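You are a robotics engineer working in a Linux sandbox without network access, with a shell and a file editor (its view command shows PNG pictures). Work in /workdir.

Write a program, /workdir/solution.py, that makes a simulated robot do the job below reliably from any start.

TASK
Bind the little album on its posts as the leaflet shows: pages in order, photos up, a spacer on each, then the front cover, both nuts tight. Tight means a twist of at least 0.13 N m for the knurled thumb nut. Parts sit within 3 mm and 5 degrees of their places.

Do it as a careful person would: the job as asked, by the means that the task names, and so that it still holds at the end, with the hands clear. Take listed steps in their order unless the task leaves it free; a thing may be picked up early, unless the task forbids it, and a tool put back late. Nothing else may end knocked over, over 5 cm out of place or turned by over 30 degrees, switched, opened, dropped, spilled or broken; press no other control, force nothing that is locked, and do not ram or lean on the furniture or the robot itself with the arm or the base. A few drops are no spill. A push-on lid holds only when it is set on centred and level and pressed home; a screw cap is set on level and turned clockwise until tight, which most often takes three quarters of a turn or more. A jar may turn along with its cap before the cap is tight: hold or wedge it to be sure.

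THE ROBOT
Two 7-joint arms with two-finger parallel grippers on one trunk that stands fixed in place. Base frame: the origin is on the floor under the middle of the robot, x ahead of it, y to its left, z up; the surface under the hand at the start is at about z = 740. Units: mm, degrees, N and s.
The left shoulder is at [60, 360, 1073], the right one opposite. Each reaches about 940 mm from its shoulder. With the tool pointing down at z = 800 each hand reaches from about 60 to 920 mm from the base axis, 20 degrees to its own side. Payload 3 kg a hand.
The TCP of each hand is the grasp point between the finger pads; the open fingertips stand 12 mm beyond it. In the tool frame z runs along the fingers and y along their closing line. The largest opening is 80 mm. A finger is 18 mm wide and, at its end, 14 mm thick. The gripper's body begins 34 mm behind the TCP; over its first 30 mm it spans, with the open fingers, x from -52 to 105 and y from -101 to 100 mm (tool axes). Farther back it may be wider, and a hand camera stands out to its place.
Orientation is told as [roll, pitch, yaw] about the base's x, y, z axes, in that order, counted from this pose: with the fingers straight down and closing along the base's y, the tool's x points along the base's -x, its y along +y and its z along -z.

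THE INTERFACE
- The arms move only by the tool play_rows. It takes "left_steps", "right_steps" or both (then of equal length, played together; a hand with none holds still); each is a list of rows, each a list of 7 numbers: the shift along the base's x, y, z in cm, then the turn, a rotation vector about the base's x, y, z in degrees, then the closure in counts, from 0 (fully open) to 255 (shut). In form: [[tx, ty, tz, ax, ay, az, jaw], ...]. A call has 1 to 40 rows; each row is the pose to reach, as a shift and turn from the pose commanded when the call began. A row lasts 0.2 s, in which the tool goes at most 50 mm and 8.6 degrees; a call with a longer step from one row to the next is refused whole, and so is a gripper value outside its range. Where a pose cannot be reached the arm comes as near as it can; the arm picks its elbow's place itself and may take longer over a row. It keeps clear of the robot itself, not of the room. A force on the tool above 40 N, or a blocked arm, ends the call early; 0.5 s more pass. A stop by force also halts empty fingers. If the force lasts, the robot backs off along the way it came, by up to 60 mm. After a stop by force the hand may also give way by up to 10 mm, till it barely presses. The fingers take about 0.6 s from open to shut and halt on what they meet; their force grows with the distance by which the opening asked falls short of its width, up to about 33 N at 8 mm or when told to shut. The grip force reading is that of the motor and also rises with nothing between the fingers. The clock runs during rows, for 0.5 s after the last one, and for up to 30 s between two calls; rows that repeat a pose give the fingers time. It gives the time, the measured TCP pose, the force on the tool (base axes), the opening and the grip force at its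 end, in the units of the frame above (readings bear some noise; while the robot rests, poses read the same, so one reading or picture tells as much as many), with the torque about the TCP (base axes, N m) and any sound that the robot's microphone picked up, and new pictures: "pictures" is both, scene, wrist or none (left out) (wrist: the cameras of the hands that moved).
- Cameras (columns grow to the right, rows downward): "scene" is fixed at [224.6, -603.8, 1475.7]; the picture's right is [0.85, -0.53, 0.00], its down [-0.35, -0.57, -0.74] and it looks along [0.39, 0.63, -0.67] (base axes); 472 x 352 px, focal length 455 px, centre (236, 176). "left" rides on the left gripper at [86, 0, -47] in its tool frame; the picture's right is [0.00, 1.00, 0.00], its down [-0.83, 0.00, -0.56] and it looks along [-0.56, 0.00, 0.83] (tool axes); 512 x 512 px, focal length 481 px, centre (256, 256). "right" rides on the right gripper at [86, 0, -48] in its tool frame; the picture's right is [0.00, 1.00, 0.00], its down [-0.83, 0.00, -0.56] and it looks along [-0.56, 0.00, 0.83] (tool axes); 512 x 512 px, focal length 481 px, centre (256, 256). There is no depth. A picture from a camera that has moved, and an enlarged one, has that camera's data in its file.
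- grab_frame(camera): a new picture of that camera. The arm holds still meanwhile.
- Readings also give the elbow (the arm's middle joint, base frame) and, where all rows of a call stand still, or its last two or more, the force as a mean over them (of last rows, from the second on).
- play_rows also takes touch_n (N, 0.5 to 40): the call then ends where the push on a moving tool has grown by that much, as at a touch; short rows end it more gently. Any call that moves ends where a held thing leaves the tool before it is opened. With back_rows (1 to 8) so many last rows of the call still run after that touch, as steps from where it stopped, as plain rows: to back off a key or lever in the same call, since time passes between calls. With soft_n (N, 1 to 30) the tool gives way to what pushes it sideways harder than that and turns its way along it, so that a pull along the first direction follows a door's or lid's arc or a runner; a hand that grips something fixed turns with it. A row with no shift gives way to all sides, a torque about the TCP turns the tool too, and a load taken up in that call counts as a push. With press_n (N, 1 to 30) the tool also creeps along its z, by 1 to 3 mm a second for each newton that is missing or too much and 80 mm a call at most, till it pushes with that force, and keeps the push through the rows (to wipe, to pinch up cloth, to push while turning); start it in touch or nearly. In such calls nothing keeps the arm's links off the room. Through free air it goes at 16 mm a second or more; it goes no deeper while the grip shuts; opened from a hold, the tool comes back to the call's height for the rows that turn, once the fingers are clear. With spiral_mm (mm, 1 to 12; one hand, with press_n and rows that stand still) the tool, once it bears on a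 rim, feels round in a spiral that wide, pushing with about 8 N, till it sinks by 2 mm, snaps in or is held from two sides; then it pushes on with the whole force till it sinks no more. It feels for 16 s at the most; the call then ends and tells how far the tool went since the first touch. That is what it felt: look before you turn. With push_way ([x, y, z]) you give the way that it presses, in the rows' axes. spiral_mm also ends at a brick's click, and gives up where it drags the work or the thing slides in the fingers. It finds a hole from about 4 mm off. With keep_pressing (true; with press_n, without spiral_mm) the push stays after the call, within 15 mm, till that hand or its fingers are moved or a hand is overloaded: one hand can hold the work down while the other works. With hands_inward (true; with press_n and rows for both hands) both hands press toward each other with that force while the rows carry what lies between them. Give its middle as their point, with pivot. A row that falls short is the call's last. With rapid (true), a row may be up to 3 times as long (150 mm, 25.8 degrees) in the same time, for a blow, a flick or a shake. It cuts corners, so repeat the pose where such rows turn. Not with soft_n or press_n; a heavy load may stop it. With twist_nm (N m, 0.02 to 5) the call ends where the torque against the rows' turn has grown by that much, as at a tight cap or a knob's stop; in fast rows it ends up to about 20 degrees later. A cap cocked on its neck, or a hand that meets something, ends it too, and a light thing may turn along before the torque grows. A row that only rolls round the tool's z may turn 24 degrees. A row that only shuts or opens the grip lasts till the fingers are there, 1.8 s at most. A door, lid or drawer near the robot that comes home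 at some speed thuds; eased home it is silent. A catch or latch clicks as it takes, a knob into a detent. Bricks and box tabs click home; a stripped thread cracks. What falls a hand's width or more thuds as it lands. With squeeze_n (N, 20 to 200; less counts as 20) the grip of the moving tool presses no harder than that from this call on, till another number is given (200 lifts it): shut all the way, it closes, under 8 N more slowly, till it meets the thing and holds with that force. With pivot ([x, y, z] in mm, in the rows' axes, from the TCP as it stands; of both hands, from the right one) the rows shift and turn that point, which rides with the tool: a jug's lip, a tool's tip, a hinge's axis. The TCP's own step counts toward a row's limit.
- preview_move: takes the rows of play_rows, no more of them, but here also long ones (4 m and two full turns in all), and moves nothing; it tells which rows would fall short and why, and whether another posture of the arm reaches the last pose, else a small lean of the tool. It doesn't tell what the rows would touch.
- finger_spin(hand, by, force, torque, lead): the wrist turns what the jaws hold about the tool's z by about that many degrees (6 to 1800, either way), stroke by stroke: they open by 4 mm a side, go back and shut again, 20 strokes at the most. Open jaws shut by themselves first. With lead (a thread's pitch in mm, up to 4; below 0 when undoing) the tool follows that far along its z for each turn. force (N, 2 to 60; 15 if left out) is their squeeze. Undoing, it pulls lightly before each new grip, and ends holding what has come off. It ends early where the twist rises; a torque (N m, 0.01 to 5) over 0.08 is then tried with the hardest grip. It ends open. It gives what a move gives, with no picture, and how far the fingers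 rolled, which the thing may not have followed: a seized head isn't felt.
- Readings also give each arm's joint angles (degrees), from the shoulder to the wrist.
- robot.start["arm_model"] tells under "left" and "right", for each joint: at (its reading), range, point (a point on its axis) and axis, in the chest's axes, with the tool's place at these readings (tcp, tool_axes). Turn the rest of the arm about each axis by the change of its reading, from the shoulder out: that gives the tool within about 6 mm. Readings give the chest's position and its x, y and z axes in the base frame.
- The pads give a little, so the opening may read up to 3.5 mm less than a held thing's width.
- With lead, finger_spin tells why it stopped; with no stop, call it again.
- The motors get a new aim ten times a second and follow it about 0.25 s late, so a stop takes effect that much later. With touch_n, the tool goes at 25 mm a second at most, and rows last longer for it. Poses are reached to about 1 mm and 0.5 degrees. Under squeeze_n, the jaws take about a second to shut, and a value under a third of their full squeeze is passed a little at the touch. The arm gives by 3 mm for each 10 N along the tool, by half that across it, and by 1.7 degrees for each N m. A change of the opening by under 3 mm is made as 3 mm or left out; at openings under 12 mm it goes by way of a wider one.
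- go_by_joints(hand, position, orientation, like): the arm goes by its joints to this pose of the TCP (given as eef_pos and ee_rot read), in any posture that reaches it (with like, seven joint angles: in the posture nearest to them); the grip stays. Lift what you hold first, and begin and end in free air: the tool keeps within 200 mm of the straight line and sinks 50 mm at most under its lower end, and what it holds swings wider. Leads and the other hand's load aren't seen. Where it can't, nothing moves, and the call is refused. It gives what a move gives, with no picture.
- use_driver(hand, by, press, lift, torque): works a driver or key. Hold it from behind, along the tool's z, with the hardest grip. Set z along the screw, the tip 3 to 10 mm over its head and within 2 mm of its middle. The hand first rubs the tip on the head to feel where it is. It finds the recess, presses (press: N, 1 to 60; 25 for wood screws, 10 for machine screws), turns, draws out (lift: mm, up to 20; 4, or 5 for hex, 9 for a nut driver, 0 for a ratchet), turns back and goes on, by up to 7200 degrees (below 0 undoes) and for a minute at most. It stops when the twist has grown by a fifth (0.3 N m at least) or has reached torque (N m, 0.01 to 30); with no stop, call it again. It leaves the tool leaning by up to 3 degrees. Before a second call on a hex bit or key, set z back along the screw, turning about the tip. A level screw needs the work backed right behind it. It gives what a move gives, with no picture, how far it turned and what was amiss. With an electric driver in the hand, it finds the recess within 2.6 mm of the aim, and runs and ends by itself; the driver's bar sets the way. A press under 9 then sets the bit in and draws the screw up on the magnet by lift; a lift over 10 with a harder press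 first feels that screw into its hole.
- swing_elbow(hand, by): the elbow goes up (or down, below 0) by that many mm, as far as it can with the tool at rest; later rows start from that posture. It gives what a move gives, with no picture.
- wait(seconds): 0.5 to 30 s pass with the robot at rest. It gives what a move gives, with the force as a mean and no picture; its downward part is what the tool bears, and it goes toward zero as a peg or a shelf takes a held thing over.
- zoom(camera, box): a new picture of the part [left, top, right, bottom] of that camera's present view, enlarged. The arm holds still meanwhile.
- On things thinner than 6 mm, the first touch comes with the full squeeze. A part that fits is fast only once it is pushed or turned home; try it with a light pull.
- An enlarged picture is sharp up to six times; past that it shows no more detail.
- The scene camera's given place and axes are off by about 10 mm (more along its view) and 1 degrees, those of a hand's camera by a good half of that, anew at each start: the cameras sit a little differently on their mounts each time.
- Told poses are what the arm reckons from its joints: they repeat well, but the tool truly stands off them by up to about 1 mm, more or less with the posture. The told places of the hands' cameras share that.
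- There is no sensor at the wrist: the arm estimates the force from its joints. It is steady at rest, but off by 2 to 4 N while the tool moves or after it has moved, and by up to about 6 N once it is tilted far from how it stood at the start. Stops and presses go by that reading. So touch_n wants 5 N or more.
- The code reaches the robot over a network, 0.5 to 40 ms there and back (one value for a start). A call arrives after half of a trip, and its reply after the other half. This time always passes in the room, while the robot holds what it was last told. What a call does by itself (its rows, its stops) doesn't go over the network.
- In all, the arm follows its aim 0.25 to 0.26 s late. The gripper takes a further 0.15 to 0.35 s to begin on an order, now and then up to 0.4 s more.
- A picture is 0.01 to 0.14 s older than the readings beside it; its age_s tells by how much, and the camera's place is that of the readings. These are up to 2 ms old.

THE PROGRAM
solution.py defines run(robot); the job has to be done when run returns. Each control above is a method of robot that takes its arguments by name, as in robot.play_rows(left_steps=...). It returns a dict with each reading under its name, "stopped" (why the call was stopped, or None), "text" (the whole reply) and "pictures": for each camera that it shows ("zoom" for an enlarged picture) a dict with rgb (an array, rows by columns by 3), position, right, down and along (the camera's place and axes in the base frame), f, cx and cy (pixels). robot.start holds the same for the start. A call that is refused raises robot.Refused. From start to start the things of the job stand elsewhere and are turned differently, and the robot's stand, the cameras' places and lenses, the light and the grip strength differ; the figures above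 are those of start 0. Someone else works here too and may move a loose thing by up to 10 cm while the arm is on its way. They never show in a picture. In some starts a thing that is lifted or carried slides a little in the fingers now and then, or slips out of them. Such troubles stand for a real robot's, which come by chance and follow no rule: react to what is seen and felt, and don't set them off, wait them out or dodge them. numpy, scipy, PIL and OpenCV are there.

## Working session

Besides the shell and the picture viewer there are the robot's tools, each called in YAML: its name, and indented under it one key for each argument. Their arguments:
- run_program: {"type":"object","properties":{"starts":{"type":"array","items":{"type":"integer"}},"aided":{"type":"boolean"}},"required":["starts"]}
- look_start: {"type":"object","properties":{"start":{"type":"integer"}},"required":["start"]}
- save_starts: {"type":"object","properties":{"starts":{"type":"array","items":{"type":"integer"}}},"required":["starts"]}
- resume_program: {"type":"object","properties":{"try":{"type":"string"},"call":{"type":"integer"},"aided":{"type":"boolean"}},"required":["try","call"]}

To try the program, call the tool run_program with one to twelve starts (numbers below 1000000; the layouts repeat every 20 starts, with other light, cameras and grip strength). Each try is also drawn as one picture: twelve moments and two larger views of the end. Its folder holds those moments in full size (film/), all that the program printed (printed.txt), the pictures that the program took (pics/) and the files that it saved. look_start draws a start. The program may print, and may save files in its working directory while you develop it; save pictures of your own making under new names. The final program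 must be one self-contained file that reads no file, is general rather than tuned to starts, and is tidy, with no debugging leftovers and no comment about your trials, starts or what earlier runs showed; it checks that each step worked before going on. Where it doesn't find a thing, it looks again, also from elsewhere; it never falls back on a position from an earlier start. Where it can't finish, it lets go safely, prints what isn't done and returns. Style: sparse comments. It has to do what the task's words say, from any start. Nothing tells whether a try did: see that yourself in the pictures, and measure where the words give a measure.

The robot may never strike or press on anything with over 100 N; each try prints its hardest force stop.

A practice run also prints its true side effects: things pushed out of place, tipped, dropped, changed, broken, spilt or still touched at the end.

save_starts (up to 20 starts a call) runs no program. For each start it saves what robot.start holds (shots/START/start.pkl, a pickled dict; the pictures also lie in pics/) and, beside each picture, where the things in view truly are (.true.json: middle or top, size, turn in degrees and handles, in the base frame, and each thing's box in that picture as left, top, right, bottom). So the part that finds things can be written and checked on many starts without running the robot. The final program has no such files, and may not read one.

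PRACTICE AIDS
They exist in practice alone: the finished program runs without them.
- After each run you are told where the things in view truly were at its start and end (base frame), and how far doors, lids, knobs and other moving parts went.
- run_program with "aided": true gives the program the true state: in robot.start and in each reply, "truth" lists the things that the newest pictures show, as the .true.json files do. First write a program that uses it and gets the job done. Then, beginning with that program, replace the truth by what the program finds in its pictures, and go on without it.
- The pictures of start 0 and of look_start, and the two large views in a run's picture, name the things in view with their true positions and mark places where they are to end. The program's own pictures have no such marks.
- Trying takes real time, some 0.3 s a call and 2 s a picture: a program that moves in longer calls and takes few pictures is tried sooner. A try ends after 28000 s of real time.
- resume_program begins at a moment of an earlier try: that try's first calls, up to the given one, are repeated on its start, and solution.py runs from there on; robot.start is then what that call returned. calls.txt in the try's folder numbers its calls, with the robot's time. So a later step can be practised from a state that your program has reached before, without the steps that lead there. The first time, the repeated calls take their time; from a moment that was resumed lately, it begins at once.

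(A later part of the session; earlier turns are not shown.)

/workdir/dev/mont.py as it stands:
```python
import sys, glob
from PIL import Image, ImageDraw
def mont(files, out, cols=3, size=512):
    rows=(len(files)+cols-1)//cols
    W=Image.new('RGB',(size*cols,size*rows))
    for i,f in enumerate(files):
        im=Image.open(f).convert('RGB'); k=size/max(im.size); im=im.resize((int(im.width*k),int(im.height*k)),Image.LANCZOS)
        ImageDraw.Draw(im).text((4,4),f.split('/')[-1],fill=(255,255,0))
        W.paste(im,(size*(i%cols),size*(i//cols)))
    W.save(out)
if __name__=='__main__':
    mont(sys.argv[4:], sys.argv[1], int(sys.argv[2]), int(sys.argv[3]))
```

```bash
cd /workdir; cat dev/p2_arm.py dev/p3_job.py dev/debug.py dev/x1.py
```

```text
SIDE = {'left': 1.0, 'right': -1.0}
TIPS = 12.0
# the hand camera's nominal pose in the tool frame
MOUNT = {hand: pose([85.9, 0.05, z], np.column_stack([[0, 1, 0], unit([-0.8268, 0, -0.5625]), unit([-0.5625, 0, 0.8268])]))
         for hand, z in (('left', -47.2), ('right', -47.9))}
STRETCH = 712.0


def attitude(yaw, lean=(0, 0)):
    """Tool axes: turned by yaw about the vertical, then leaning by a level rotation vector."""
    return Rotation.from_rotvec([lean[0], lean[1], 0], degrees=True).as_matrix() @ turn(UP, yaw) @ DOWN


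def yaw_and_lean(R):
    axis = np.cross(-UP, R[:, 2])
    lean = unit(axis)[:2] * np.degrees(np.arccos(np.clip(-R[2, 2], -1, 1)))
    return heading(attitude(0, lean).T @ R) * -1, lean


class Arm:
    """One arm. Poses are 4 x 4, in the frame in which its camera's place is told."""

    def __init__(self, robot, hand):
        self.robot, self.hand, self.side = robot, hand, SIDE[hand]
        start = robot.start
        self.shoulder = np.array(start['chest position']) + np.array(start['arm_model'][hand]['point'][0])
        self.roll_range = start['arm_model'][hand]['range'][6]
        self.shift, self.skew, self.looks = np.zeros(3), np.zeros(3), 0
        self.fix, self.grey = np.eye(4), None
        self.take(start)
        self.note_camera(start['pictures'][hand])
        self.aim = self.tool
        self.jaw = self.counts(self.width)

    @staticmethod
    def counts(width):
        return float(np.clip(round(255 * (1 - width / 80)), 0, 255))

    def take(self, reply):
        self.reply = reply
        R = Rotation.from_euler('xyz', reply[self.hand + '_ee_rot'], degrees=True).as_matrix() @ DOWN
        self.reading = pose(reply[self.hand + '_eef_pos'], R)
        self.width = reply[self.hand + '_width']
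        self.force = np.array(reply[self.hand + '_ft_force'])
        self.joints = np.array(reply[self.hand + '_joint angles'])

    @property
    def tool(self):
        return pose(self.reading[:3, 3] + self.shift, twist(np.r_[0, 0, 0, self.skew])[:3, :3] @ self.reading[:3, :3])

    def note_camera(self, pic):
        T = pose(pic['position'], np.column_stack([pic['right'], pic['down'], pic['along']])) @ inv(MOUNT[self.hand])
        self.looks += 1
        k = max(0.25, 1 / self.looks)
        self.shift += k * (T[:3, 3] - self.reading[:3, 3] - self.shift)
        self.skew += k * (untwist(pose(R=T[:3, :3] @ self.reading[:3, :3].T))[3:] - self.skew)

    def view_of(self, pic):
        tool = self.tool
        w = self.width / 2
        boxes = [[(x, s * y, z) for x in (-a, a) for y in ys for z in zs] for s in (-1, 1)
                 for a, ys, zs in ((10.5, (w - 2.5, w + 16), (-12, TIPS + 1)), (13, (w + 1, w + 32), (-34, -8)))]
        view = View(pic, self.fix, self.grey, [apply(tool, b) for b in boxes])
        view.tool = view.told @ inv(MOUNT[self.hand])
        return view

    def look(self, around=None, size=None):
        """A new picture; enlarged to `size` mm around a point if one is given."""
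        pic = self.robot.grab_frame(camera=self.hand)['pictures'][self.hand] if around is None else None
        if pic is None:
            T = self.tool @ MOUNT[self.hand] @ self.fix
            Q = apply(inv(T), around)
            f = self.robot.start['pictures'][self.hand]['f']
            half = np.clip(size / 2 * f / Q[2], 43, 256)
            u, v = np.clip(Q[:2] / Q[2] * f + 256, half, 512 - half)
            box = [int(u - half), int(v - half), int(u - half) + int(2 * half), int(v - half) + int(2 * half)]
            pic = self.robot.zoom(camera=self.hand, box=box)['pictures']['zoom']
        self.note_camera(pic)
        return self.view_of(pic)

    def posture(self, T):
        """How far the wrist is from the shoulder, and the last joint's angle, for a tool pose."""
        z = T[:3, 2]
        flange = T[:3, 3] - 207 * z - self.shoulder
        wrist = flange
        for _ in range(4):
            d = np.linalg.norm(wrist)
            bend = np.arccos(np.clip((d * d + 393 ** 2 - 327 ** 2) / (2 * d * 393), -1, 1)) + 0.21
            ray = wrist / d
            forearm = ray * np.cos(bend) - unit(UP - ray * ray[2]) * np.sin(bend)
            out = unit(forearm - z * (forearm @ z) + 0.3 * unit(flange * [1, 1, 0]) * max(0, forearm @ z - 0.8) / 0.2)
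            wrist = flange - 88 * unit(out - z * (out @ z))
        roll = self.side * np.degrees(np.arctan2(-np.cross(out, -T[:3, 0]) @ z, out @ -T[:3, 0]))
        middle = np.mean(self.roll_range)
        return np.linalg.norm(wrist), middle + wrap(roll - middle)

    def reaches(self, T, spare=0.0):
        stretch, roll = self.posture(T)
        return 230 < stretch < STRETCH - spare and self.roll_range[0] + 10 < roll < self.roll_range[1] - 10

    def yaw_of(self, T):
        """A pose's yaw, unwound the way the last joint has to turn to get there."""
        yaw = yaw_and_lean(T[:3, :3])[0]
        d = T[:3, 3] - self.shoulder
        near = np.degrees(np.arctan2(d[1], d[0])) + self.side * self.posture(T)[1]
        return near + wrap(yaw - near)

    def line(self, A, B, speed=40.0, spin=8.0):
        ya, yb = self.yaw_of(A), self.yaw_of(B)
        la, lb = yaw_and_lean(A[:3, :3])[1], yaw_and_lean(B[:3, :3])[1]
        d = B[:3, 3] - A[:3, 3]
        n = int(np.ceil(max(np.linalg.norm(d) / speed, (abs(yb - ya) + np.linalg.norm(lb - la)) / spin, 1e-6)))
        steps = np.ones(n) if n < 3 else np.r_[0.4, np.ones(n - 1), 0.5, 0.1]
        return [pose(A[:3, 3] + k * d, attitude(ya + k * (yb - ya), la + k * (lb - la)))
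                for k in np.cumsum(steps) / steps.sum()]

    def play(self, path, **options):
        """Plays poses as rows. Gives why the arm stopped early, or None."""
        path = list(path)
        while path:
            rows = []
            for T in path[:40]:
                w = untwist(pose(R=T[:3, :3] @ self.aim[:3, :3].T))[3:]
                if rows and np.linalg.norm(w) > 160:
                    break
                rows.append([float(v) for v in (*(T[:3, 3] - self.aim[:3, 3]) / 10, *w, self.jaw)])
            self.take(self.robot.play_rows(**{self.hand + '_steps': rows}, **options))
            self.aim, path = path[len(rows) - 1], path[len(rows):]
            if self.reply['stopped'] or 'out of reach' in self.reply['text']:
                self.aim = self.tool
                return self.reply['stopped'] or 'out of reach'
        return None

    def go(self, *targets, speed=40.0, hold=1, **options):
        path = [self.aim]
        for T in targets:
            path += self.line(path[-1], T, speed)
        return self.play(path[1:] + path[-1:] * hold, **options)

    def set_jaw(self, width, rows=4, **options):
        self.jaw = self.counts(width)
        return self.play([self.aim] * rows, **options)


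def moved(T, d):
    return pose(d) @ T


TABLE_Z = 740.0
BOARD_THICK, REST_HIGH, JIG_HIGH = 14.0, 10.0, 12.0
TIPS_UNDER = 2.5


class Trouble(Exception):
    pass


class Part:
    def __init__(self, kind, T):
        self.kind, self.T = kind, T
        self.name = kind + ' page' if kind in PAGES else {'cover': 'front cover'}.get(kind, kind)


def grip_pose(kind, along, flip, lean, cant=0.0, skew=0.0):
    """The tool in a part's frame: it leans about the closing line and cants about the part's length."""
    R = turn([1, 0, 0], cant) @ turn(UP, skew) @ turn([0, 1, 0], lean) @ turn(UP, flip) @ DOWN
    t = thickness_of(kind)
    return pose(np.array([along, 0, t / 2]) - (TIPS - TIPS_UNDER - t / 2) * R[:, 2], R)


class Job:
    def __init__(self, robot):
        self.robot = robot
        self.arms = [Arm(robot, hand) for hand in ('right', 'left')]
        self.board_z = {arm: TABLE_Z + BOARD_THICK for arm in self.arms}
        self.parts, self.album = [], {}

    def overview(self, arm, y):
        arm.go(pose([520, y, 1130], attitude(0, (0, 12))))
        view = arm.look()
        if arm.grey is None:
            arm.grey = view.grey
        return view

    def note_parts(self, view, z):
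        centre = view.hit(view.c + [0, -30], z)
        for kind in PAGES + ('cover', 'spacer', 'back'):
            for score, T in spot_parts(view, kind, centre, 270, z, most=4 if kind == 'spacer' else 2, step=3.0):
                T, fit, _ = fit_part([view], kind, T, reaches=(7, 4, 2.5, 1.6, 1.0))
                log('seen', kind, round(score, 2), round(fit, 2), T[:3, 3], heading(T))
                if score > 0.55 and fit > 0.6:
                    self.seen.append((score + fit, kind, T))

    def calibrate(self, arm, target):
        """Finds how the camera sits on the hand by looking at the parts from several sides."""
        x, y = target.T[:2, 3]
        z = self.board_z[arm] + REST_HIGH
        views = []
        own = -90 * arm.side
        for yaw, back, high, pitch in ((0, -55, 160, 25), (0, -5, 130, 0), (-0.7 * own, 10, 125, 0), (own, 15, 125, 0)):
            T = pose([x, y, z + high] + attitude(yaw)[:, 0] * back, attitude(yaw, (0, pitch)))
            arm.go(T, hold=2)
            views.append(arm.look())
            dump('cal', views[-1])
        sightings = []
        for view in views:
            for part in self.parts:
                if view.shows(view.px(apply(part.T, outline(part.kind)[0]))).mean() > 0.45:
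                    T, fit, _ = fit_part([view], part.kind, part.T, (12, 12, 8, 1.5, 1.5, 3), (16, 9, 5, 2.5, 1.6, 1.0, 0.7))
                    if fit > 0.75:
                        sightings.append((part, part_edges(view, part.kind, T, 0.7)))
        parts = list({part: 0 for part, _ in sightings})

        def place(part, x):
            i = 6 + 4 * parts.index(part)
            return pose(part.T[:3, 3] + x[i:i + 3], turn(UP, heading(part.T) + x[i + 3]))

        def residuals(x):
            for view in views:
                view.set_fix(twist(x[:6]))
            return (np.concatenate([e.misfit(place(part, x)) for part, e in sightings]),
                    np.concatenate([e.w for _, e in sightings]))

        sigma = np.r_[8, 8, 8, 1, 1, 1, [20, 20, 20, 5] * len(parts)]
        x0 = solve(residuals, np.zeros(len(sigma)), sigma, 30, 4)[0]
        x, spread = solve(lambda v: residuals(x0 + v), -x0, sigma, 1.2)
        x = x + x0
        r = residuals(x)[0]
        arm.fix = twist(x[:6])
        self.board_z[arm] = place(target, x)[2, 3] - REST_HIGH
        log('calib', arm.hand, x[:6], spread[:6], np.median(np.abs(r)), len(sightings), [(p.kind, place(p, x)[:3, 3]) for p in parts])

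    def find_posts(self, arm, T):
        views = []
        own = -90 * arm.side
        for yaw, offset in ((0, (-45, 0)), (own, (-25, -arm.side * 10))):
            arm.go(pose(T[:3, 3] + [*offset, 110], attitude(yaw)), hold=2)
            views.append(arm.look())
            dump('posts', views[-1])
        T = pose([*T[:2, 3], self.board_z[arm] + JIG_HIGH], turn(UP, heading(T)))
        T = fit_part(views, 'back', T, (12, 12, 0.1, 0.01, 0.01, 3), (14, 7, 4, 2.5))[0]
        T, fit, spread = refine(lambda X, reach: [post_edges(v, X, 3, reach) for v in views], T,
                                (3, 3, 0.01, 0.01, 0.01, 2), (3, 1.6, 1.0, 0.7))
        log('album', arm.hand, T[:3, 3], heading(T), fit, spread)
        self.album[arm] = T


import pickle as _pickle
np.set_printoptions(precision=2, suppress=True, linewidth=220)
_n = [0]
def log(*a):
    print(*[round(float(x), 2) if isinstance(x, (float, np.floating)) else x for x in a], flush=True)
def dump(name, view, **extra):
    _n[0] += 1
    d = dict(view.__dict__); d['img'] = np.clip(view.img, 0, 400).astype(np.float16)
    _pickle.dump((d, extra), open(f'v{_n[0]:03d}_{name}.pkl', 'wb'))


def run(robot):
    job = Job(robot); job.seen = []
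    R, L = job.arms
    z = 764
    job.note_parts(job.overview(L, 200), z)
    L.go(pose([450, 450, 1050], attitude(0)))
    job.note_parts(job.overview(R, -80), z)
    job.note_parts(job.overview(R, -360), z)
    for s, kind, T in sorted(job.seen, key=lambda s: -s[0]):
        if all(np.linalg.norm(T[:2, 3] - p.T[:2, 3]) > 30 for p in job.parts):
            job.parts.append(Part(kind, T))
    log([(p.kind, p.T[:3, 3]) for p in job.parts])
    back = [p for p in job.parts if p.kind == 'back'][0]; job.parts.remove(back)
    red = [p for p in job.parts if p.kind == 'red'][0]
    job.calibrate(R, red)
    if np.cos(np.radians(heading(back.T) + 90)) < 0: back.T = back.T @ pose(R=turn(UP, 180))
    job.find_posts(R, back.T)
    A = job.album[R]
    G = grip_pose('red', 0, 180, 0)
    log('yaw', R.yaw_of(red.T @ G))
    if R.yaw_of(red.T @ G) < 0: G = grip_pose('red', 0, 0, 0)
    R.jaw = R.counts(74)
    R.go(moved(red.T @ G, [0, 0, 80]))
    v = R.look(); T, fit, sp = fit_part([v], 'red', red.T, reaches=(12, 7, 4, 2.5, 1.6, 1, .7)); log(T[:3, 3], heading(T), tilt(T), fit, sp)
    R.go(moved(T @ G, [0, 0, 18]))
    v = R.look(); dump('pre', v); T, fit, sp = fit_part([v], 'red', T); log(T[:3, 3], heading(T), tilt(T), fit, sp)
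    T = pose(T[:3, 3], turn(UP, heading(T)))
    log(R.go(T @ G, speed=8, touch_n=8), R.tool[:3, 3], (T @ G)[:3, 3])
    R.set_jaw(0, 5); log('width', R.width, R.reply['right_grip_force'], R.force)
    def held(H):
        v = R.look(); dump('held', v)
        T, fit, sp = fit_part([v], 'red', v.tool @ H, sigma=(6, 3, 3, 3, 6, 3)); H = inv(v.tool) @ T
        log('held', untwist(G @ H), fit, sp, R.width); return H
    H = held(inv(G))
    R.go(moved(R.aim, [0, 0, 75]), speed=20); H = held(H)
    goal = A @ pose([0, 0, POST_TOP + 2.5])
    def err():
        X = inv(goal) @ R.tool @ H
        return untwist(X), [np.linalg.norm(apply(X, [s * 50, 20, 0])[:2] - [s * 50, 20]).round(2) for s in (-1, 1)]
    tgt = goal @ inv(H)
    R.go(moved(tgt, [0, 0, 12])); H = held(H); tgt = goal @ inv(H)
    for rep in range(3):
        c = tgt
        R.go(moved(c, [20 * (rep - 1), -30, 12])); R.go(moved(c, [0, 0, 12]))
        for k in range(3):
            R.go(moved(c, [0, 0, 10]), hold=0); R.go(c, speed=4); log('plain', rep, k, *err())
            c = tgt @ inv(R.tool) @ c
    for rep in range(3):
        c = tgt
        R.go(moved(c, [20 * (rep - 1), -30, 12])); R.go(moved(c, [0, 0, 12]))
        for k in range(3):
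            off = lambda a, h: moved(c @ twist(np.array([3, 3, 0, 1, 1, 1.5]) * a), [0, 0, h])
            R.play([off(1, 12)] * 2 + [off(.5, 11), off(0, 10), off(0, 7), off(0, 4), off(0, 2), c, c]); log('side', rep, k, *err())
            c = tgt @ inv(R.tool) @ c
    for rep in range(3):
        c = tgt
        R.go(moved(c, [20 * (rep - 1), -30, 12])); R.go(moved(c, [0, 0, 12]))
        for k in range(3):
            off = lambda a, h: moved(c @ twist(np.array([1.5, 1.5, 0, .7, .7, 1]) * a), [0, 0, h])
            R.play([off(a, 9) for a in (1, 1, -.8, -.8, .6, .6, -.45, -.45, .3, .3, -.2, -.2, 0)] + [off(0, 7), off(0, 4), off(0, 2), c, c]); log('dither', rep, k, *err())
            c = tgt @ inv(R.tool) @ c
    c = R.aim
    H = held(H); log(*err())
    for d in (3, 6, 10, 20, 30, 40, 46):
        st = R.go(moved(c, [0, 0, -d]), speed=4, touch_n=6); log(d, st, *err(), R.force)
        if d in (3, 10, 46): H = held(H)
        if st: break
    R.set_jaw(66); v = R.look(); dump('rel', v)
    R.go(moved(R.aim, [0, 0, 70])); v = R.look(); dump('after', v)
    T, fit, sp = fit_part([v], 'red', A @ pose([0, 0, 3])); log(untwist(inv(A) @ T), fit, sp)
```

```bash
cd /workdir; ls runs; cat runs/007_start0/printed.txt | cut -c1-220 | head -80; cat runs/007_start0/calls.txt | cut -c1-160 | tail -50
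```

```text
002_start1
003_start0
004_start1
005_start2
006_start2
007_start0
007_start3
seen red 0.55 0.87 [634.65 239.29 771.45] -89.41
seen yellow 0.98 0.97 [523.47 239.56 773.9 ] -89.74
seen green 0.85 0.94 [745.1  239.06 770.5 ] -89.4
seen pink 0.92 0.97 [634.6  239.28 771.48] -89.42
seen cover 0.44 0.6 [679.49  23.12 765.63] -91.09
seen spacer 0.99 0.86 [504.4   25.43 764.24] -90.11
seen spacer 0.98 0.97 [698.3  358.1  764.97] 179.2
seen spacer 0.97 0.99 [698.51 413.94 764.65] 178.87
seen spacer 0.79 0.4 [718.55 454.18 763.88] -179.31
seen back 0.98 0.7 [679.91  21.21 764.69] -90.18
seen red 0.94 0.96 [ 645.12 -175.97  759.66] -89.12
seen teal 0.9 0.97 [ 537.2  -176.1   759.32] -89.71
seen pink 0.38 0.86 [ 645.05 -175.88  759.7 ] -89.21
seen cover 0.95 0.92 [ 753.13 -175.85  760.22] -89.01
seen cover 0.42 0.72 [686.56  31.31 762.48] 89.45
seen spacer 0.98 0.8 [518.3   31.74 762.2 ] -90.52
seen spacer 0.95 0.98 [ 701.75 -286.97  762.63] 178.86
seen spacer 0.93 0.91 [ 698.84 -340.04  763.87] 179.99
seen spacer 0.45 0.23 [805.26 111.95 764.4 ] -91.16
seen back 0.95 0.94 [686.56  31.31 762.48] -90.55
seen back 0.68 0.79 [ 750.58 -173.15  763.81] -90.38
seen red 1.0 0.95 [ 646.55 -179.32  762.33] -90.94
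seen teal 0.99 0.94 [ 538.   -178.89  762.92] -90.5
seen pink 0.3 0.66 [ 646.48 -179.53  762.66] -90.89
seen cover 0.97 0.96 [ 754.89 -179.89  762.01] -91.6
seen cover 0.35 0.28 [ 515.59 -169.05  764.05] -90.3
seen spacer 0.98 0.99 [ 704.26 -293.75  762.7 ] 179.93
seen spacer 0.97 0.94 [ 703.68 -347.71  762.85] 179.81
seen spacer 0.41 0.51 [ 810.99 -169.75  764.78] -91.64
seen spacer 0.31 0.43 [ 681.99 -393.    764.1 ] -180.0
seen back 0.66 0.86 [ 754.52 -180.53  762.41] -91.3
[('spacer', array([ 704.26, -293.75,  762.7 ])), ('spacer', array([698.51, 413.94, 764.65])), ('red', array([ 646.55, -179.32,  762.33])), ('spacer', array([698.3 , 358.1 , 764.97])), ('yellow', array([523.47, 239.56, 77
calib right [ 0.95 -3.67 -9.91 -0.53 -0.51 -0.18] [0.4  0.57 0.33 0.11 0.11 0.16] 0.13 12 [('spacer', array([ 705.31, -295.47,  763.59])), ('red', array([ 645.71, -180.16,  763.56])), ('cover', array([ 755.94, -180.52,  
album right [685.51  29.36 765.54] -90.2 0.83 [0.09 0.11 0.01 0.01 0.01 0.12]
yaw 89.04
[ 645.39 -180.23  763.46] -90.21 0.35 0.93 [0.17 0.07 0.28 0.8  0.22 0.09]
[ 645.46 -180.53  763.6 ] -90.21 0.35 1.0 [0.13 0.08 0.12 0.54 0.14 0.07]
None [ 645.14 -181.23  773.03] [ 645.46 -180.53  773.1 ]
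width 56.8 33.2 [-1.5 -1.8  0.8]
held [-0.63 -0.18  0.22 -0.11  0.1   0.06] 0.98 [0.12 0.15 0.36 0.52 0.41 0.19] 56.8
held [-0.22 -0.51  0.27  1.35  0.15  0.13] 0.67 [0.16 0.16 0.38 0.58 0.42 0.19] 56.8
held [-0.59 -0.21  0.05  0.03 -0.01  0.07] 0.82 [0.13 0.16 0.37 0.52 0.41 0.19] 56.8
plain 0 0 [ 0.5  -0.51 -0.08  0.15 -0.07  0.06] [np.float64(0.74), np.float64(0.67)]
plain 0 1 [-0.   -0.01 -0.08  0.15 -0.07  0.06] [np.float64(0.06), np.float64(0.04)]
plain 0 2 [ 0.15 -0.08  0.23 -0.25  0.23  0.06] [np.float64(0.18), np.float64(0.13)]
plain 1 0 [ 0.28 -0.33  0.12  0.05  0.03  0.06] [np.float64(0.46), np.float64(0.38)]
plain 1 1 [ 0.28 -0.23  0.22  0.05  0.03  0.06] [np.float64(0.38), np.float64(0.32)]
plain 1 2 [-0.52  0.47 -0.18  0.05  0.03  0.06] [np.float64(0.68), np.float64(0.75)]
plain 2 0 [ 0.37 -0.43 -0.07  0.05  0.13  0.06] [np.float64(0.59), np.float64(0.51)]
plain 2 1 [-0.12 -0.23  0.22  0.05  0.03  0.06] [np.float64(0.31), np.float64(0.23)]
plain 2 2 [-0.3   0.56 -0.38 -0.05 -0.07 -0.04] [np.float64(0.66), np.float64(0.59)]
side 0 0 [-0.1   0.07 -0.08  0.05 -0.07 -0.04] [np.float64(0.14), np.float64(0.09)]
side 0 1 [ 0.18  0.06 -0.07 -0.05  0.03 -0.04] [np.float64(0.22), np.float64(0.2)]
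side 0 2 [-0.03  0.02  0.22  0.35  0.13 -0.14] [np.float64(0.15), np.float64(0.1)]
side 1 0 [ 0.03  0.09 -0.08  0.15 -0.27 -0.04] [np.float64(0.14), np.float64(0.07)]
side 1 1 [-0.13 -0.49 -0.17 -0.35  0.13  0.06] [np.float64(0.56), np.float64(0.47)]
side 1 2 [-0.02  0.17  0.22  0.05  0.03  0.06] [np.float64(0.13), np.float64(0.22)]
side 2 0 [-0.13 -0.03  0.23  0.05  0.13  0.06] [np.float64(0.17), np.float64(0.16)]
side 2 1 [ 0.13 -0.04 -0.08 -0.05 -0.27  0.06] [np.float64(0.15), np.float64(0.11)]
side 2 2 [-0.27  0.04  0.03 -0.15  0.33 -0.14] [np.float64(0.27), np.float64(0.24)]
dither 0 0 [ 0.45 -0.16 -0.07 -0.15  0.23  0.16] [np.float64(0.49), np.float64(0.4)]
dither 0 1 [-0.49  0.14  0.42 -0.15 -0.17 -0.14] [np.float64(0.51), np.float64(0.44)]
dither 0 2 [ 0.6   0.28  0.12  0.05 -0.07 -0.04] [np.float64(0.69), np.float64(0.66)]
dither 1 0 [ 0.2  -0.73  0.22  0.05 -0.07  0.26] [np.float64(0.96), np.float64(0.52)]
dither 1 1 [-0.2   0.57  0.02  0.05 -0.07 -0.24] [np.float64(0.8), np.float64(0.38)]
dither 1 2 [ 0.36 -0.06  0.03 -0.15  0.13 -0.14] [np.float64(0.42), np.float64(0.45)]
dither 2 0 [-0.48 -0.64 -0.08 -0.05 -0.17 -0.24] [np.float64(0.59), np.float64(0.94)]
dither 2 1 [-0.37  0.4   0.13  0.25  0.33  0.16] [np.float64(0.5), np.float64(0.69)]
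dither 2 2 [ 0.11 -0.01 -0.38 -0.45 -0.17 -0.04] [np.float64(0.13), np.float64(0.14)]
held [-0.78 -3.04  1.87 -0.72 -3.7  -1.41] 0.12 [6.   1.71 2.57 2.93 3.78 2.35] 0.0
[-0.08 -2.9   1.43 -1.22 -3.86 -1.51] [np.float64(1.73), np.float64(4.2)]
3 None [ 0.12 -3.1  -1.17 -1.22 -3.86 -1.51] [np.float64(1.99), np.float64(4.42)] [-0.1 -0.3  0.5]
held [-1.03 -3.56  2.23 -0.87 -3.67 -1.35] 0.13 [2.34 1.7  2.52 2.93 3.54 2.24] 0.0
6 None [-0.21 -3.41 -3.78 -1.38 -3.83 -1.46] [np.float64(2.24), np.float64(4.66)] [-0.1 -0.5  1.1]
10 None [-0.41 -3.83 -7.57 -1.48 -3.83 -1.45] [np.float64(2.63), np.float64(5.06)] [ 0.  -0.1  1.1]
held [-1.12 -4.91  3.16 -1.26 -3.63 -1.35] 0.11 [6.   1.78 2.54 2.92 3.67 2.4 ] 0.0
20 None [ -0.08  -4.88 -16.3   -1.74  -3.79  -1.46] [np.float64(3.71), np.float64(6.13)] [-0.3 -0.8  1. ]
30 None [ -0.38  -4.98 -27.    -1.74  -3.79  -1.46] [np.float64(3.78), np.float64(6.22)] [-1.6  0.   0.9]
40 None [ -0.48  -4.98 -36.8   -1.74  -3.79  -1.46] [np.float64(3.77), np.float64(6.22)] [-1.5  0.   0.3]
46 None [ -0.28  -5.18 -42.7   -1.74  -3.79  -1.46] [np.float64(3.99), np.float64(6.42)] [-1.8 -0.3 -0.2]
50 82.3 s play_rows
51 83.0 s play_rows
52 84.7 s play_rows
53 86.0 s play_rows
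54 87.7 s play_rows
55 89.4 s play_rows
56 91.0 s play_rows
57 93.3 s play_rows
58 95.6 s play_rows
59 97.9 s play_rows
60 98.8 s play_rows
61 99.7 s play_rows
62 102.0 s play_rows
63 104.4 s play_rows
64 106.7 s play_rows
65 107.6 s play_rows
66 108.5 s play_rows
67 110.8 s play_rows
68 113.1 s play_rows
69 115.4 s play_rows
70 117.0 s play_rows
71 118.7 s play_rows
72 122.8 s play_rows
73 126.9 s play_rows
74 131.0 s play_rows
75 132.1 s play_rows
76 133.0 s play_rows
77 137.1 s play_rows
78 141.2 s play_rows
79 145.3 s play_rows
80 146.9 s play_rows
81 148.0 s play_rows
82 152.1 s play_rows
83 156.2 s play_rows
84 160.3 s play_rows
85 160.3 s grab_frame
86 161.3 s play_rows
87 161.3 s grab_frame
88 162.2 s play_rows
89 163.1 s play_rows
90 163.1 s grab_frame
91 164.9 s play_rows
92 166.6 s play_rows
93 168.3 s play_rows
94 169.4 s play_rows
95 169.4 s grab_frame
96 171.3 s play_rows
97 171.3 s grab_frame
98 172.5 s play_rows
99 172.5 s grab_frame
```

```bash
cd /workdir; ls runs/007_start0 runs/007_start0/film runs/007_start0/pics; tail -8 runs/007_start0/printed.txt | cut -c1-200; python3 dev/mont.py /tmp/m.png 4 400 runs/007_start0/film/*.png
```

```text
runs/007_start0:
calls.txt
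film
film.png
pics
printed.txt
solution.py
v001_cal.pkl
v002_cal.pkl
v003_cal.pkl
v004_cal.pkl
v005_posts.pkl
v006_posts.pkl
v007_pre.pkl
v008_held.pkl
v009_held.pkl
v010_held.pkl
v011_held.pkl
v012_held.pkl
v013_held.pkl
v014_held.pkl
v015_rel.pkl
v016_after.pkl

runs/007_start0/film:
00_0s.png
01_21s.png
02_35s.png
03_53s.png
04_66s.png
05_78s.png
06_89s.png
07_102s.png
08_115s.png
09_141s.png
10_160s.png
11_172s.png

runs/007_start0/pics:
000_left.json
000_left.png
000_right.json
000_right.png
000_scene.json
000_scene.png
002_left.json
002_left.png
006_right.json
006_right.png
009_right.json
009_right.png
012_right.json
012_right.png
014_right.json
014_right.png
017_right.json
017_right.png
020_right.json
020_right.png
022_right.json
022_right.png
025_right.json
025_right.png
027_right.json
027_right.png
029_right.json
029_right.png
033_right.json
033_right.png
035_right.json
035_right.png
038_right.json
038_right.png
107_right.json
107_right.png
109_right.json
109_right.png
112_right.json
112_right.png
118_right.json
118_right.png
120_right.json
120_right.png
122_right.json
122_right.png
10 None [-0.41 -3.83 -7.57 -1.48 -3.83 -1.45] [np.float64(2.63), np.float64(5.06)] [ 0.  -0.1  1.1]
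held [-1.12 -4.91  3.16 -1.26 -3.63 -1.35] 0.11 [6.   1.78 2.54 2.92 3.67 2.4 ] 0.0
20 None [ -0.08  -4.88 -16.3   -1.74  -3.79  -1.46] [np.float64(3.71), np.float64(6.13)] [-0.3 -0.8  1. ]
30 None [ -0.38  -4.98 -27.    -1.74  -3.79  -1.46] [np.float64(3.78), np.float64(6.22)] [-1.6  0.   0.9]
40 None [ -0.48  -4.98 -36.8   -1.74  -3.79  -1.46] [np.float64(3.77), np.float64(6.22)] [-1.5  0.   0.3]
46 None [ -0.28  -5.18 -42.7   -1.74  -3.79  -1.46] [np.float64(3.99), np.float64(6.42)] [-1.8 -0.3 -0.2]
held [-1.12 -4.91  3.16 -1.26 -3.63 -1.35] 0.0 [6. 3. 3. 3. 6. 3.] 0.0
[0. 0. 3. 0. 0. 0.] 0.0 [8. 8. 3. 2. 2. 8.]
```

```bash
cd /workdir; cat runs/007_start3/printed.txt | cut -c1-220 | sed -n 30,100p; cat dev/t5.py; cat dev/mont.py
```

```text
seen cover 0.96 0.9 [ 656.7  -277.36  761.19] -89.91
seen cover 0.39 0.33 [ 413.6  -269.76  764.58] -89.17
seen spacer 0.97 0.97 [ 607.59 -446.58  762.87] -179.63
seen spacer 0.97 0.9 [ 607.09 -392.21  763.13] -179.69
seen spacer 0.52 0.21 [ 548.34 -140.4   764.06] -10.2
seen spacer 0.42 0.14 [ 719.97 -105.38  764.19] -95.47
seen back 0.65 0.95 [ 656.4  -277.63  761.61] -89.87
seen back 0.31 0.51 [ 414.06 -287.97  763.87] -89.43
[('red', array([ 546.85, -278.51,  761.53])), ('spacer', array([418.47, -69.27, 761.02])), ('spacer', array([ 607.59, -446.58,  762.87])), ('spacer', array([616.68, 315.58, 766.09])), ('back', array([587.46, -67.7 , 763.
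calib right [ 1.02 -4.14 -6.41 -0.34 -0.58  0.43] [0.42 0.59 0.33 0.12 0.12 0.17] 0.19 12 [('red', array([ 544.62, -280.15,  763.73])), ('spacer', array([ 604.51, -395.33,  764.01])), ('cover', array([ 654.76, -280.27,  
album right [584.55 -70.02 765.65] -90.01 0.82 [0.09 0.11 0.01 0.01 0.01 0.12]
yaw 90.24
[ 544.41 -279.73  763.64] -90.06 0.35 0.85 [0.19 0.08 0.26 0.92 0.23 0.08]
[ 543.93 -280.1   763.71] -90.05 0.63 0.94 [0.12 0.09 0.14 0.55 0.17 0.07]
None [ 543.99 -280.21  773.09] [ 543.93 -280.1   773.21]
width 56.9 39.4 [ 1.1 -2.2 -1.1]
held [-0.4  -0.38  0.5  -0.45  0.37 -0.03] 0.97 [0.12 0.15 0.33 0.49 0.37 0.18] 56.9
held [ 0.12 -0.69  0.44  1.09  0.32 -0.01] 0.74 [0.13 0.15 0.34 0.53 0.38 0.19] 56.9
held [ 0.11 -0.68  0.37  1.04  0.28 -0.01] 0.67 [0.14 0.15 0.34 0.53 0.38 0.19] 56.9
plain 0 0 [ 0.4  -0.33  0.13  0.14 -0.17 -0.03] [np.float64(0.51), np.float64(0.55)]
plain 0 1 [ 0.1   0.77 -0.27  0.14 -0.17 -0.03] [np.float64(0.81), np.float64(0.75)]
plain 0 2 [-0.17 -0.08  0.53 -0.16  0.23 -0.04] [np.float64(0.16), np.float64(0.19)]
plain 1 0 [-0.    0.17  0.43  0.14 -0.17 -0.03] [np.float64(0.2), np.float64(0.14)]
plain 1 1 [-0.   -0.03  0.03  0.14 -0.17 -0.03] [np.float64(0.01), np.float64(0.06)]
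plain 1 2 [ 0.13 -0.18 -0.57 -0.16  0.23 -0.04] [np.float64(0.21), np.float64(0.25)]
plain 2 0 [ 0.3   0.37  0.33  0.14 -0.17  0.07] [np.float64(0.42), np.float64(0.51)]
plain 2 1 [-0.3  -0.03 -0.57  0.14 -0.17  0.07] [np.float64(0.33), np.float64(0.33)]
plain 2 2 [-0.46  0.12  0.93 -0.16  0.23  0.06] [np.float64(0.49), np.float64(0.52)]
side 0 0 [-0.    0.05  0.13  0.04 -0.17 -0.04] [np.float64(0.09), np.float64(0.03)]
side 0 1 [-0.44 -0.4  -0.17  0.34  0.03 -0.13] [np.float64(0.48), np.float64(0.65)]
side 0 2 [ 0.17  0.52  0.03 -0.16  0.03 -0.04] [np.float64(0.58), np.float64(0.52)]
side 1 0 [-0.22  0.27  0.33  0.14 -0.07 -0.23] [np.float64(0.49), np.float64(0.15)]
side 1 1 [ 0.2  -0.13 -0.07  0.14 -0.17  0.17] [np.float64(0.31), np.float64(0.14)]
side 1 2 [-0.43  0.14 -0.07 -0.06  0.03  0.06] [np.float64(0.46), np.float64(0.5)]
side 2 0 [-0.7   0.07  0.23  0.14 -0.17 -0.13] [np.float64(0.68), np.float64(0.66)]
side 2 1 [ 0.27  0.35 -0.07  0.04  0.03 -0.03] [np.float64(0.47), np.float64(0.43)]
side 2 2 [ 0.36  0.17  0.43  0.14  0.03 -0.13] [np.float64(0.5), np.float64(0.41)]
dither 0 0 [-0.78  0.64  0.23 -0.06 -0.27  0.06] [np.float64(0.99), np.float64(1.07)]
dither 0 1 [ 0.02 -0.23  0.13  0.14  0.33 -0.23] [np.float64(0.1), np.float64(0.45)]
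dither 0 2 [ 0.43  0.04  0.03 -0.06 -0.37 -0.04] [np.float64(0.45), np.float64(0.44)]
dither 1 0 [-0.42  0.62  0.83 -0.16 -0.07 -0.24] [np.float64(0.89), np.float64(0.54)]
dither 1 1 [-0.14 -0.45 -0.67  0.04  0.13  0.37] [np.float64(0.81), np.float64(0.3)]
dither 1 2 [-0.12  0.49  0.73  0.24 -0.07 -0.23] [np.float64(0.69), np.float64(0.28)]
dither 2 0 [-0.5   0.42  0.63 -0.16 -0.17  0.16] [np.float64(0.62), np.float64(0.79)]
dither 2 1 [-0.02  0.22  0.12  0.44 -0.07 -0.43] [np.float64(0.61), np.float64(0.21)]
dither 2 2 [-0.48  0.41 -0.57 -0.26  0.33  0.36] [np.float64(0.61), np.float64(0.94)]
held [ 0.22 -0.69  0.39  1.07  0.28  0.  ] 0.73 [0.14 0.16 0.36 0.53 0.4  0.19] 56.9
[-0.38  0.4  -0.56 -0.23  0.32  0.38] [np.float64(0.51), np.float64(0.9)]
3 None [ 0.02 -0.8  -3.06 -0.23  0.32  0.38] [np.float64(1.13), np.float64(0.48)] [ 0.5  0.  -0.7]
held [ 0.13 -0.67  0.38  0.92  0.26  0.02] 0.73 [0.14 0.15 0.34 0.5  0.39 0.19] 56.9
6 None [ 0.07 -0.49 -6.15 -0.38  0.3   0.4 ] [np.float64(0.85), np.float64(0.16)] [ 0.2 -1.3 -0.4]
10 None [ -0.13   0.31 -10.35  -0.38   0.3    0.4 ] [np.float64(0.27), np.float64(0.71)] [-1.8 -0.5 -0.7]
held [ 0.3  -0.57  0.44  0.37  0.34  0.01] 0.69 [0.13 0.16 0.35 0.56 0.38 0.18] 56.9
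20 None [  0.39   0.06 -20.26  -0.92   0.38   0.39] [np.float64(0.38), np.float64(0.47)] [ 0.1 -1.7 -1.1]
30 None [  0.19   0.06 -29.86  -0.92   0.38   0.39] [np.float64(0.29), np.float64(0.4)] [ 1.1  0.8 -0.8]
40 None [ -0.41   0.16 -40.06  -0.92   0.38   0.39] [np.float64(0.58), np.float64(0.74)] [ 0.2 -1.1  0.6]
46 None [ -0.11  -0.34 -46.26  -0.92   0.38   0.39] [np.float64(0.73), np.float64(0.25)] [-1.6 -0.8 -1.1]
held [-0.24 -0.4   0.53 -0.17  0.38 -0.1 ] 0.69 [0.13 0.2  0.49 0.58 0.5  0.25] 56.9
[-0.64  0.39  3.95  0.7   0.08  0.32] 0.79 [0.18 0.08 0.26 1.03 0.27 0.09]
import sys; exec(open('dev/p1_vision.py').read()+open('dev/p2_arm.py').read())
import pickle, itertools
np.set_printoptions(precision=2,suppress=True,linewidth=200)
class R: pass
r=R(); r.start=pickle.load(open('shots/2/start.pkl','rb'))
A={h:Arm(r,h) for h in SIDE}
def grip(kind,g,flip,lam,mu,psi):
    Rm=turn([1,0,0],mu)@turn(UP,psi)@turn([0,1,0],lam)@turn(UP,flip)@DOWN
    return pose(np.array([g,0,1.5])-8*Rm[:,2],Rm)
def cands(kind):
    out=[]
    for g in ([0,19,-19,52,-52] if kind=='spacer' else [0,15,-15,30,-30,45,-45,55,-55]):
      for flip in (0,180):
        for lam in (0,6,-6,12,-12,18,-18):
          for mu in (0,3,-3,5,-5):
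            for psi in (0,15,-15,25,-25):
              G=grip(kind,g,flip,lam,mu,psi)
              seen=74-g*G[0,0]
              cost=abs(g)*.03+abs(lam)*.12+abs(mu)*.4+abs(psi)*.2+max(0,50-seen)*.08
              out.append((cost,g,flip,lam,mu,psi,G))
    return sorted(out,key=lambda c:c[0])
C={k:cands(k) for k in ('spacer','page')}
for bx,by in [(745,-170),(745,-70),(745,-20),(695,-170),(695,-70),(695,-20),(695,30),(645,30),(645,-120),(645,-170),(545,30),(545,-120)]:
    print('---',bx,by)
    for n,dx,dy,yaw in [('red',0,-210,-90),('yel',-110,210,-90),('green',110,210,-90),('teal',-110,-210,-90),('pink',0,210,-90),('cover',110,-210,-90),('sp0',-130,0,-90),('spR1',60,-325,0),('spR2',60,-380,0),('spL1',60,325,0),('spL2',60,380,0)]:
        kind='spacer' if n.startswith('sp') else 'page'
        T=pose([bx+dx,by+dy,764],turn(UP,yaw)); best=[]
        for h,a in A.items():
            for c in C[kind]:
                if c[5]==0 and a.reaches(T@c[6]):
                    ok=[f for f in ((0,180) if kind=='spacer' else (0,)) if a.reaches(pose([bx+(60 if kind=='spacer' else 40),by,770],turn(UP,-90+f))@c[6])]
                    if ok: best.append((round(c[0],1),h,c[1:6])); break
        s='direct '+str(min(best)) if best else ''
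        if not best or min(best)[0]>2:
            b2=[]
            for h,a in A.items():
                for c in C[kind]:
                    if a.reaches(T@c[6]): b2.append((round(c[0],1),h,c[1:6])); break
            s+=' pick '+str(min(b2) if b2 else None)
        if 'pick' in s or min(best)[0]>0: print(n,s)
import sys, glob
from PIL import Image, ImageDraw
def mont(files, out, cols=3, size=512):
    rows=(len(files)+cols-1)//cols
    W=Image.new('RGB',(size*cols,size*rows))
    for i,f in enumerate(files):
        im=Image.open(f).convert('RGB'); k=size/max(im.size); im=im.resize((int(im.width*k),int(im.height*k)),Image.LANCZOS)
        ImageDraw.Draw(im).text((4,4),f.split('/')[-1],fill=(255,255,0))
        W.paste(im,(size*(i%cols),size*(i//cols)))
    W.save(out)
if __name__=='__main__':
    mont(sys.argv[4:], sys.argv[1], int(sys.argv[2]), int(sys.argv[3]))
```

```bash
cd /workdir; python3 dev/mont.py /tmp/m.png 3 480 runs/007_start0/film/0[5-9]*.png runs/007_start0/film/1*.png runs/007_start0/pics/038_right.png runs/007_start0/pics/107_right.png; sed -n 20,52p runs/007_start0/calls.txt | tr '\n' ';'; wc -l runs/007_start0/calls.txt; head -3 runs/007_start0/calls.txt
```

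```text
20 50.4 s play_rows;21 50.4 s grab_frame;22 51.5 s play_rows;23 51.6 s grab_frame;24 53.4 s play_rows;25 55.3 s play_rows;26 55.3 s grab_frame;27 57.2 s play_rows;28 57.2 s grab_frame;29 59.6 s play_rows;30 59.6 s grab_frame;31 60.6 s play_rows;32 61.5 s play_rows;33 62.2 s play_rows;34 63.9 s play_rows;35 64.6 s play_rows;36 66.3 s play_rows;37 67.0 s play_rows;38 68.7 s play_rows;39 69.8 s play_rows;40 70.7 s play_rows;41 71.4 s play_rows;42 73.1 s play_rows;43 73.8 s play_rows;44 75.5 s play_rows;45 76.2 s play_rows;46 77.9 s play_rows;47 78.8 s play_rows;48 79.8 s play_rows;49 80.5 s play_rows;50 82.3 s play_rows;51 83.0 s play_rows;52 84.7 s play_rows;99 runs/007_start0/calls.txt
1 1.9 s play_rows
2 1.9 s grab_frame
3 9.6 s play_rows
```

View /tmp/m.png

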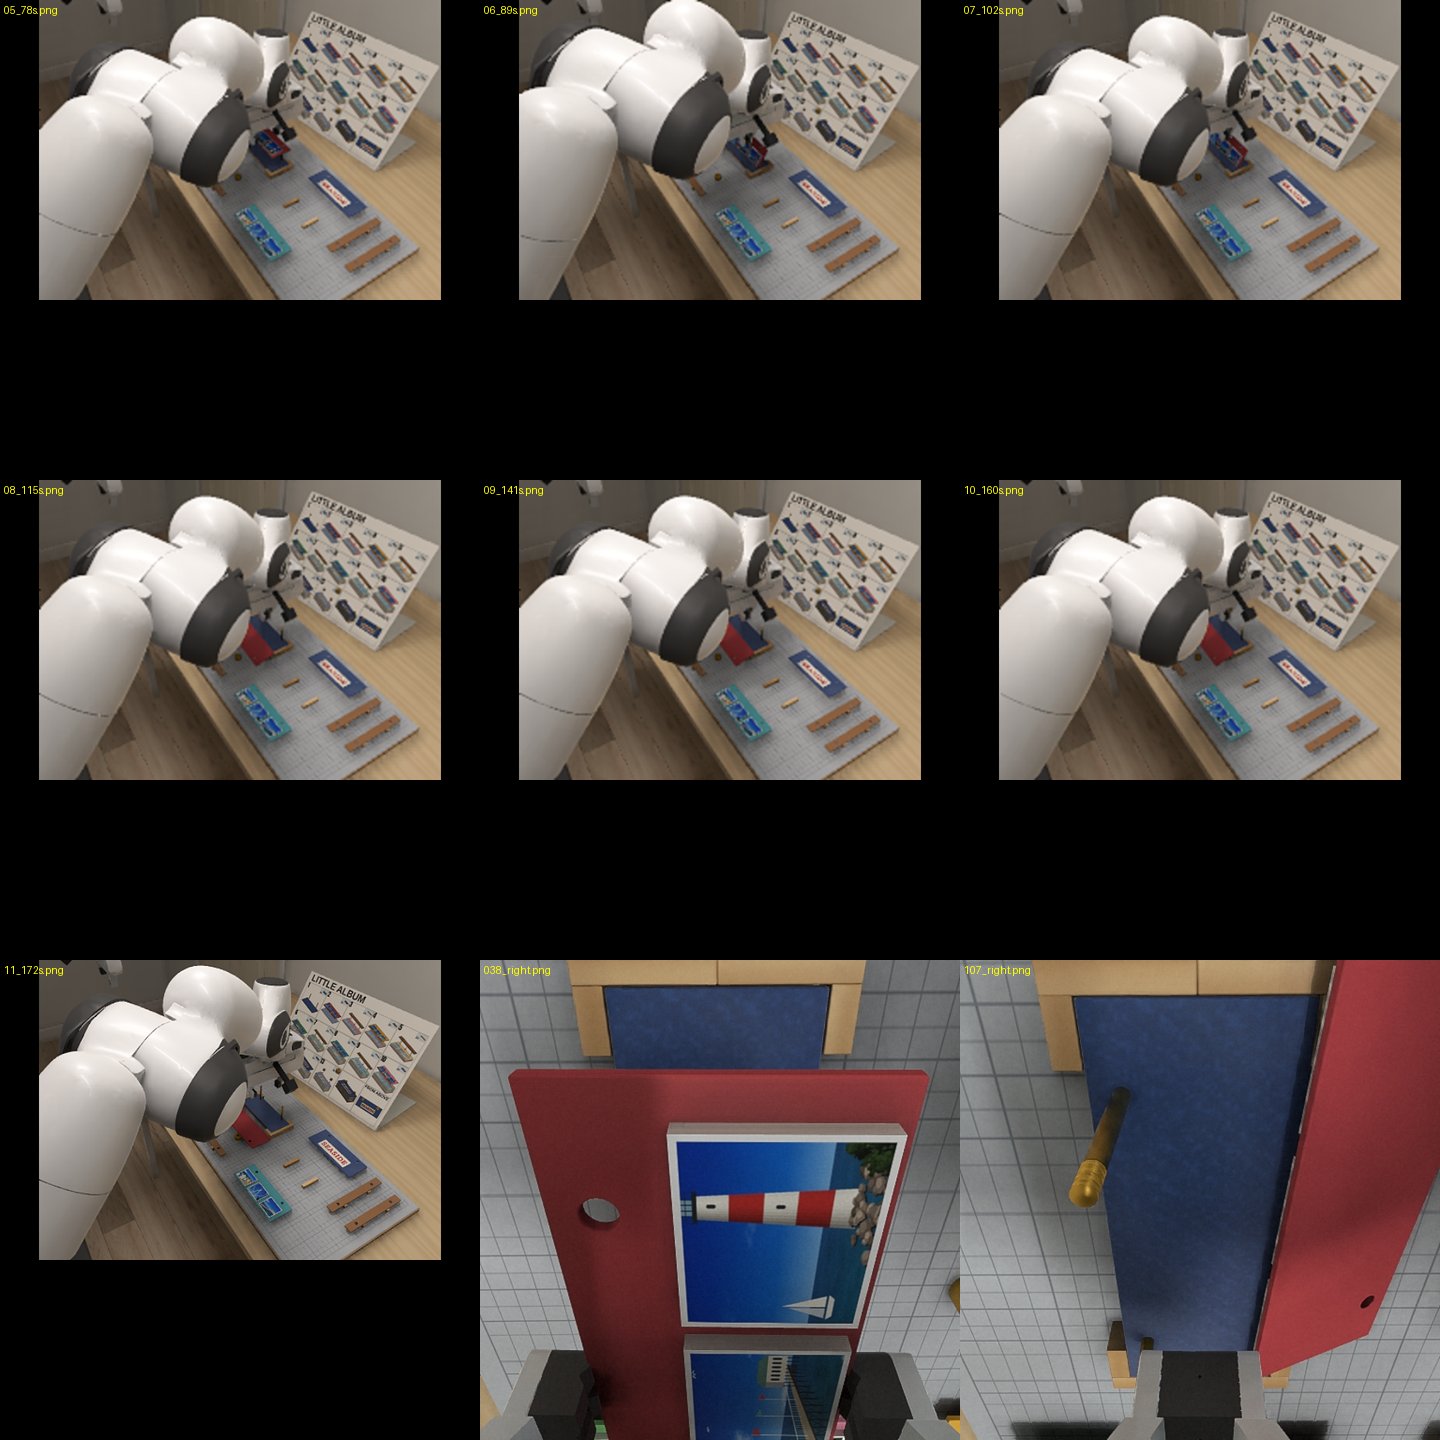

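```bash
cd /workdir; ls runs/003_start0/pics runs/006_start2/pics | grep png | tr '\n' ' '; python3 - <<'E'
import json,glob
for f in sorted(glob.glob('runs/003_start0/pics/*.json'))+sorted(glob.glob('runs/006_start2/pics/*.json')):
    if 'true' in f: continue
    d=json.load(open(f)); 
    print(f.split('/')[1][:3], f.split('/')[-1], [round(v) for v in d.get('position',[0])], [round(v,2) for v in d.get('along',[0])], d.get('f'))
E
```

```text
000_left.png 000_right.png 000_scene.png 002_right.png 003_zoom.png 004_zoom.png 005_zoom.png 006_zoom.png 007_right.png 009_right.png 010_right.png 011_right.png 012_right.png 014_right.png 000_left.png 000_right.png 000_scene.png 025_right.png 028_right.png 030_right.png 031_right.png 037_right.png 038_right.png 042_right.png 045_right.png 048_right.png 003 000_left.json [464, 222, 1055] [0.56, 0.0, -0.83] 480.7
003 000_right.json [542, -233, 1148] [0.56, 0.0, -0.83] 480.7
003 000_scene.json [225, -604, 1476] [0.39, 0.63, -0.67] 455.3
003 002_right.json [617, 30, 1087] [0.86, -0.0, -0.51] 480.7
003 003_zoom.json [617, 30, 1087] [0.86, -0.0, -0.51] 961.3
003 004_zoom.json [617, 30, 1087] [0.86, -0.0, -0.51] 961.3
003 005_zoom.json [617, 30, 1087] [0.86, -0.0, -0.51] 961.3
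003 006_zoom.json [617, 30, 1087] [0.86, -0.0, -0.51] 961.3
003 007_right.json [590, 28, 947] [0.56, 0.0, -0.83] 480.7
003 009_right.json [540, 31, 909] [0.56, -0.01, -0.83] 480.7
003 010_right.json [469, 29, 898] [0.56, 0.0, -0.83] 480.7
003 011_right.json [541, -181, 909] [0.56, 0.0, -0.83] 480.7
003 012_right.json [619, -320, 907] [0.56, -0.0, -0.83] 480.7
003 014_right.json [686, -155, 909] [-0.0, 0.56, -0.83] 480.7
006 000_left.json [582, 105, 1143] [0.56, -0.0, -0.83] 480.7
006 000_right.json [492, -291, 1156] [0.56, -0.0, -0.83] 480.7
006 000_scene.json [55, -682, 1452] [0.54, 0.61, -0.58] 465.8
006 025_right.json [445, -105, 898] [0.56, -0.0, -0.83] 480.7
006 028_right.json [444, -106, 816] [0.56, 0.0, -0.83] 480.7
006 030_right.json [446, -105, 817] [0.56, -0.0, -0.83] 480.7
006 031_right.json [444, -105, 899] [0.56, -0.0, -0.83] 480.7
006 037_right.json [570, -121, 884] [0.56, -0.0, -0.83] 480.7
006 038_right.json [571, -120, 876] [0.56, -0.0, -0.83] 480.7
006 042_right.json [570, -121, 876] [0.56, 0.0, -0.83] 480.7
006 045_right.json [571, -121, 876] [0.56, -0.0, -0.83] 480.7
006 048_right.json [570, -120, 876] [0.55, -0.0, -0.83] 480.7
```

```bash
cd /workdir; python3 dev/mont.py /tmp/m.png 3 512 runs/003_start0/pics/002_right.png runs/006_start2/pics/025_right.png runs/006_start2/pics/028_right.png runs/006_start2/pics/031_right.png runs/006_start2/pics/037_right.png runs/006_start2/pics/048_right.png
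```

```text
(no output)
```

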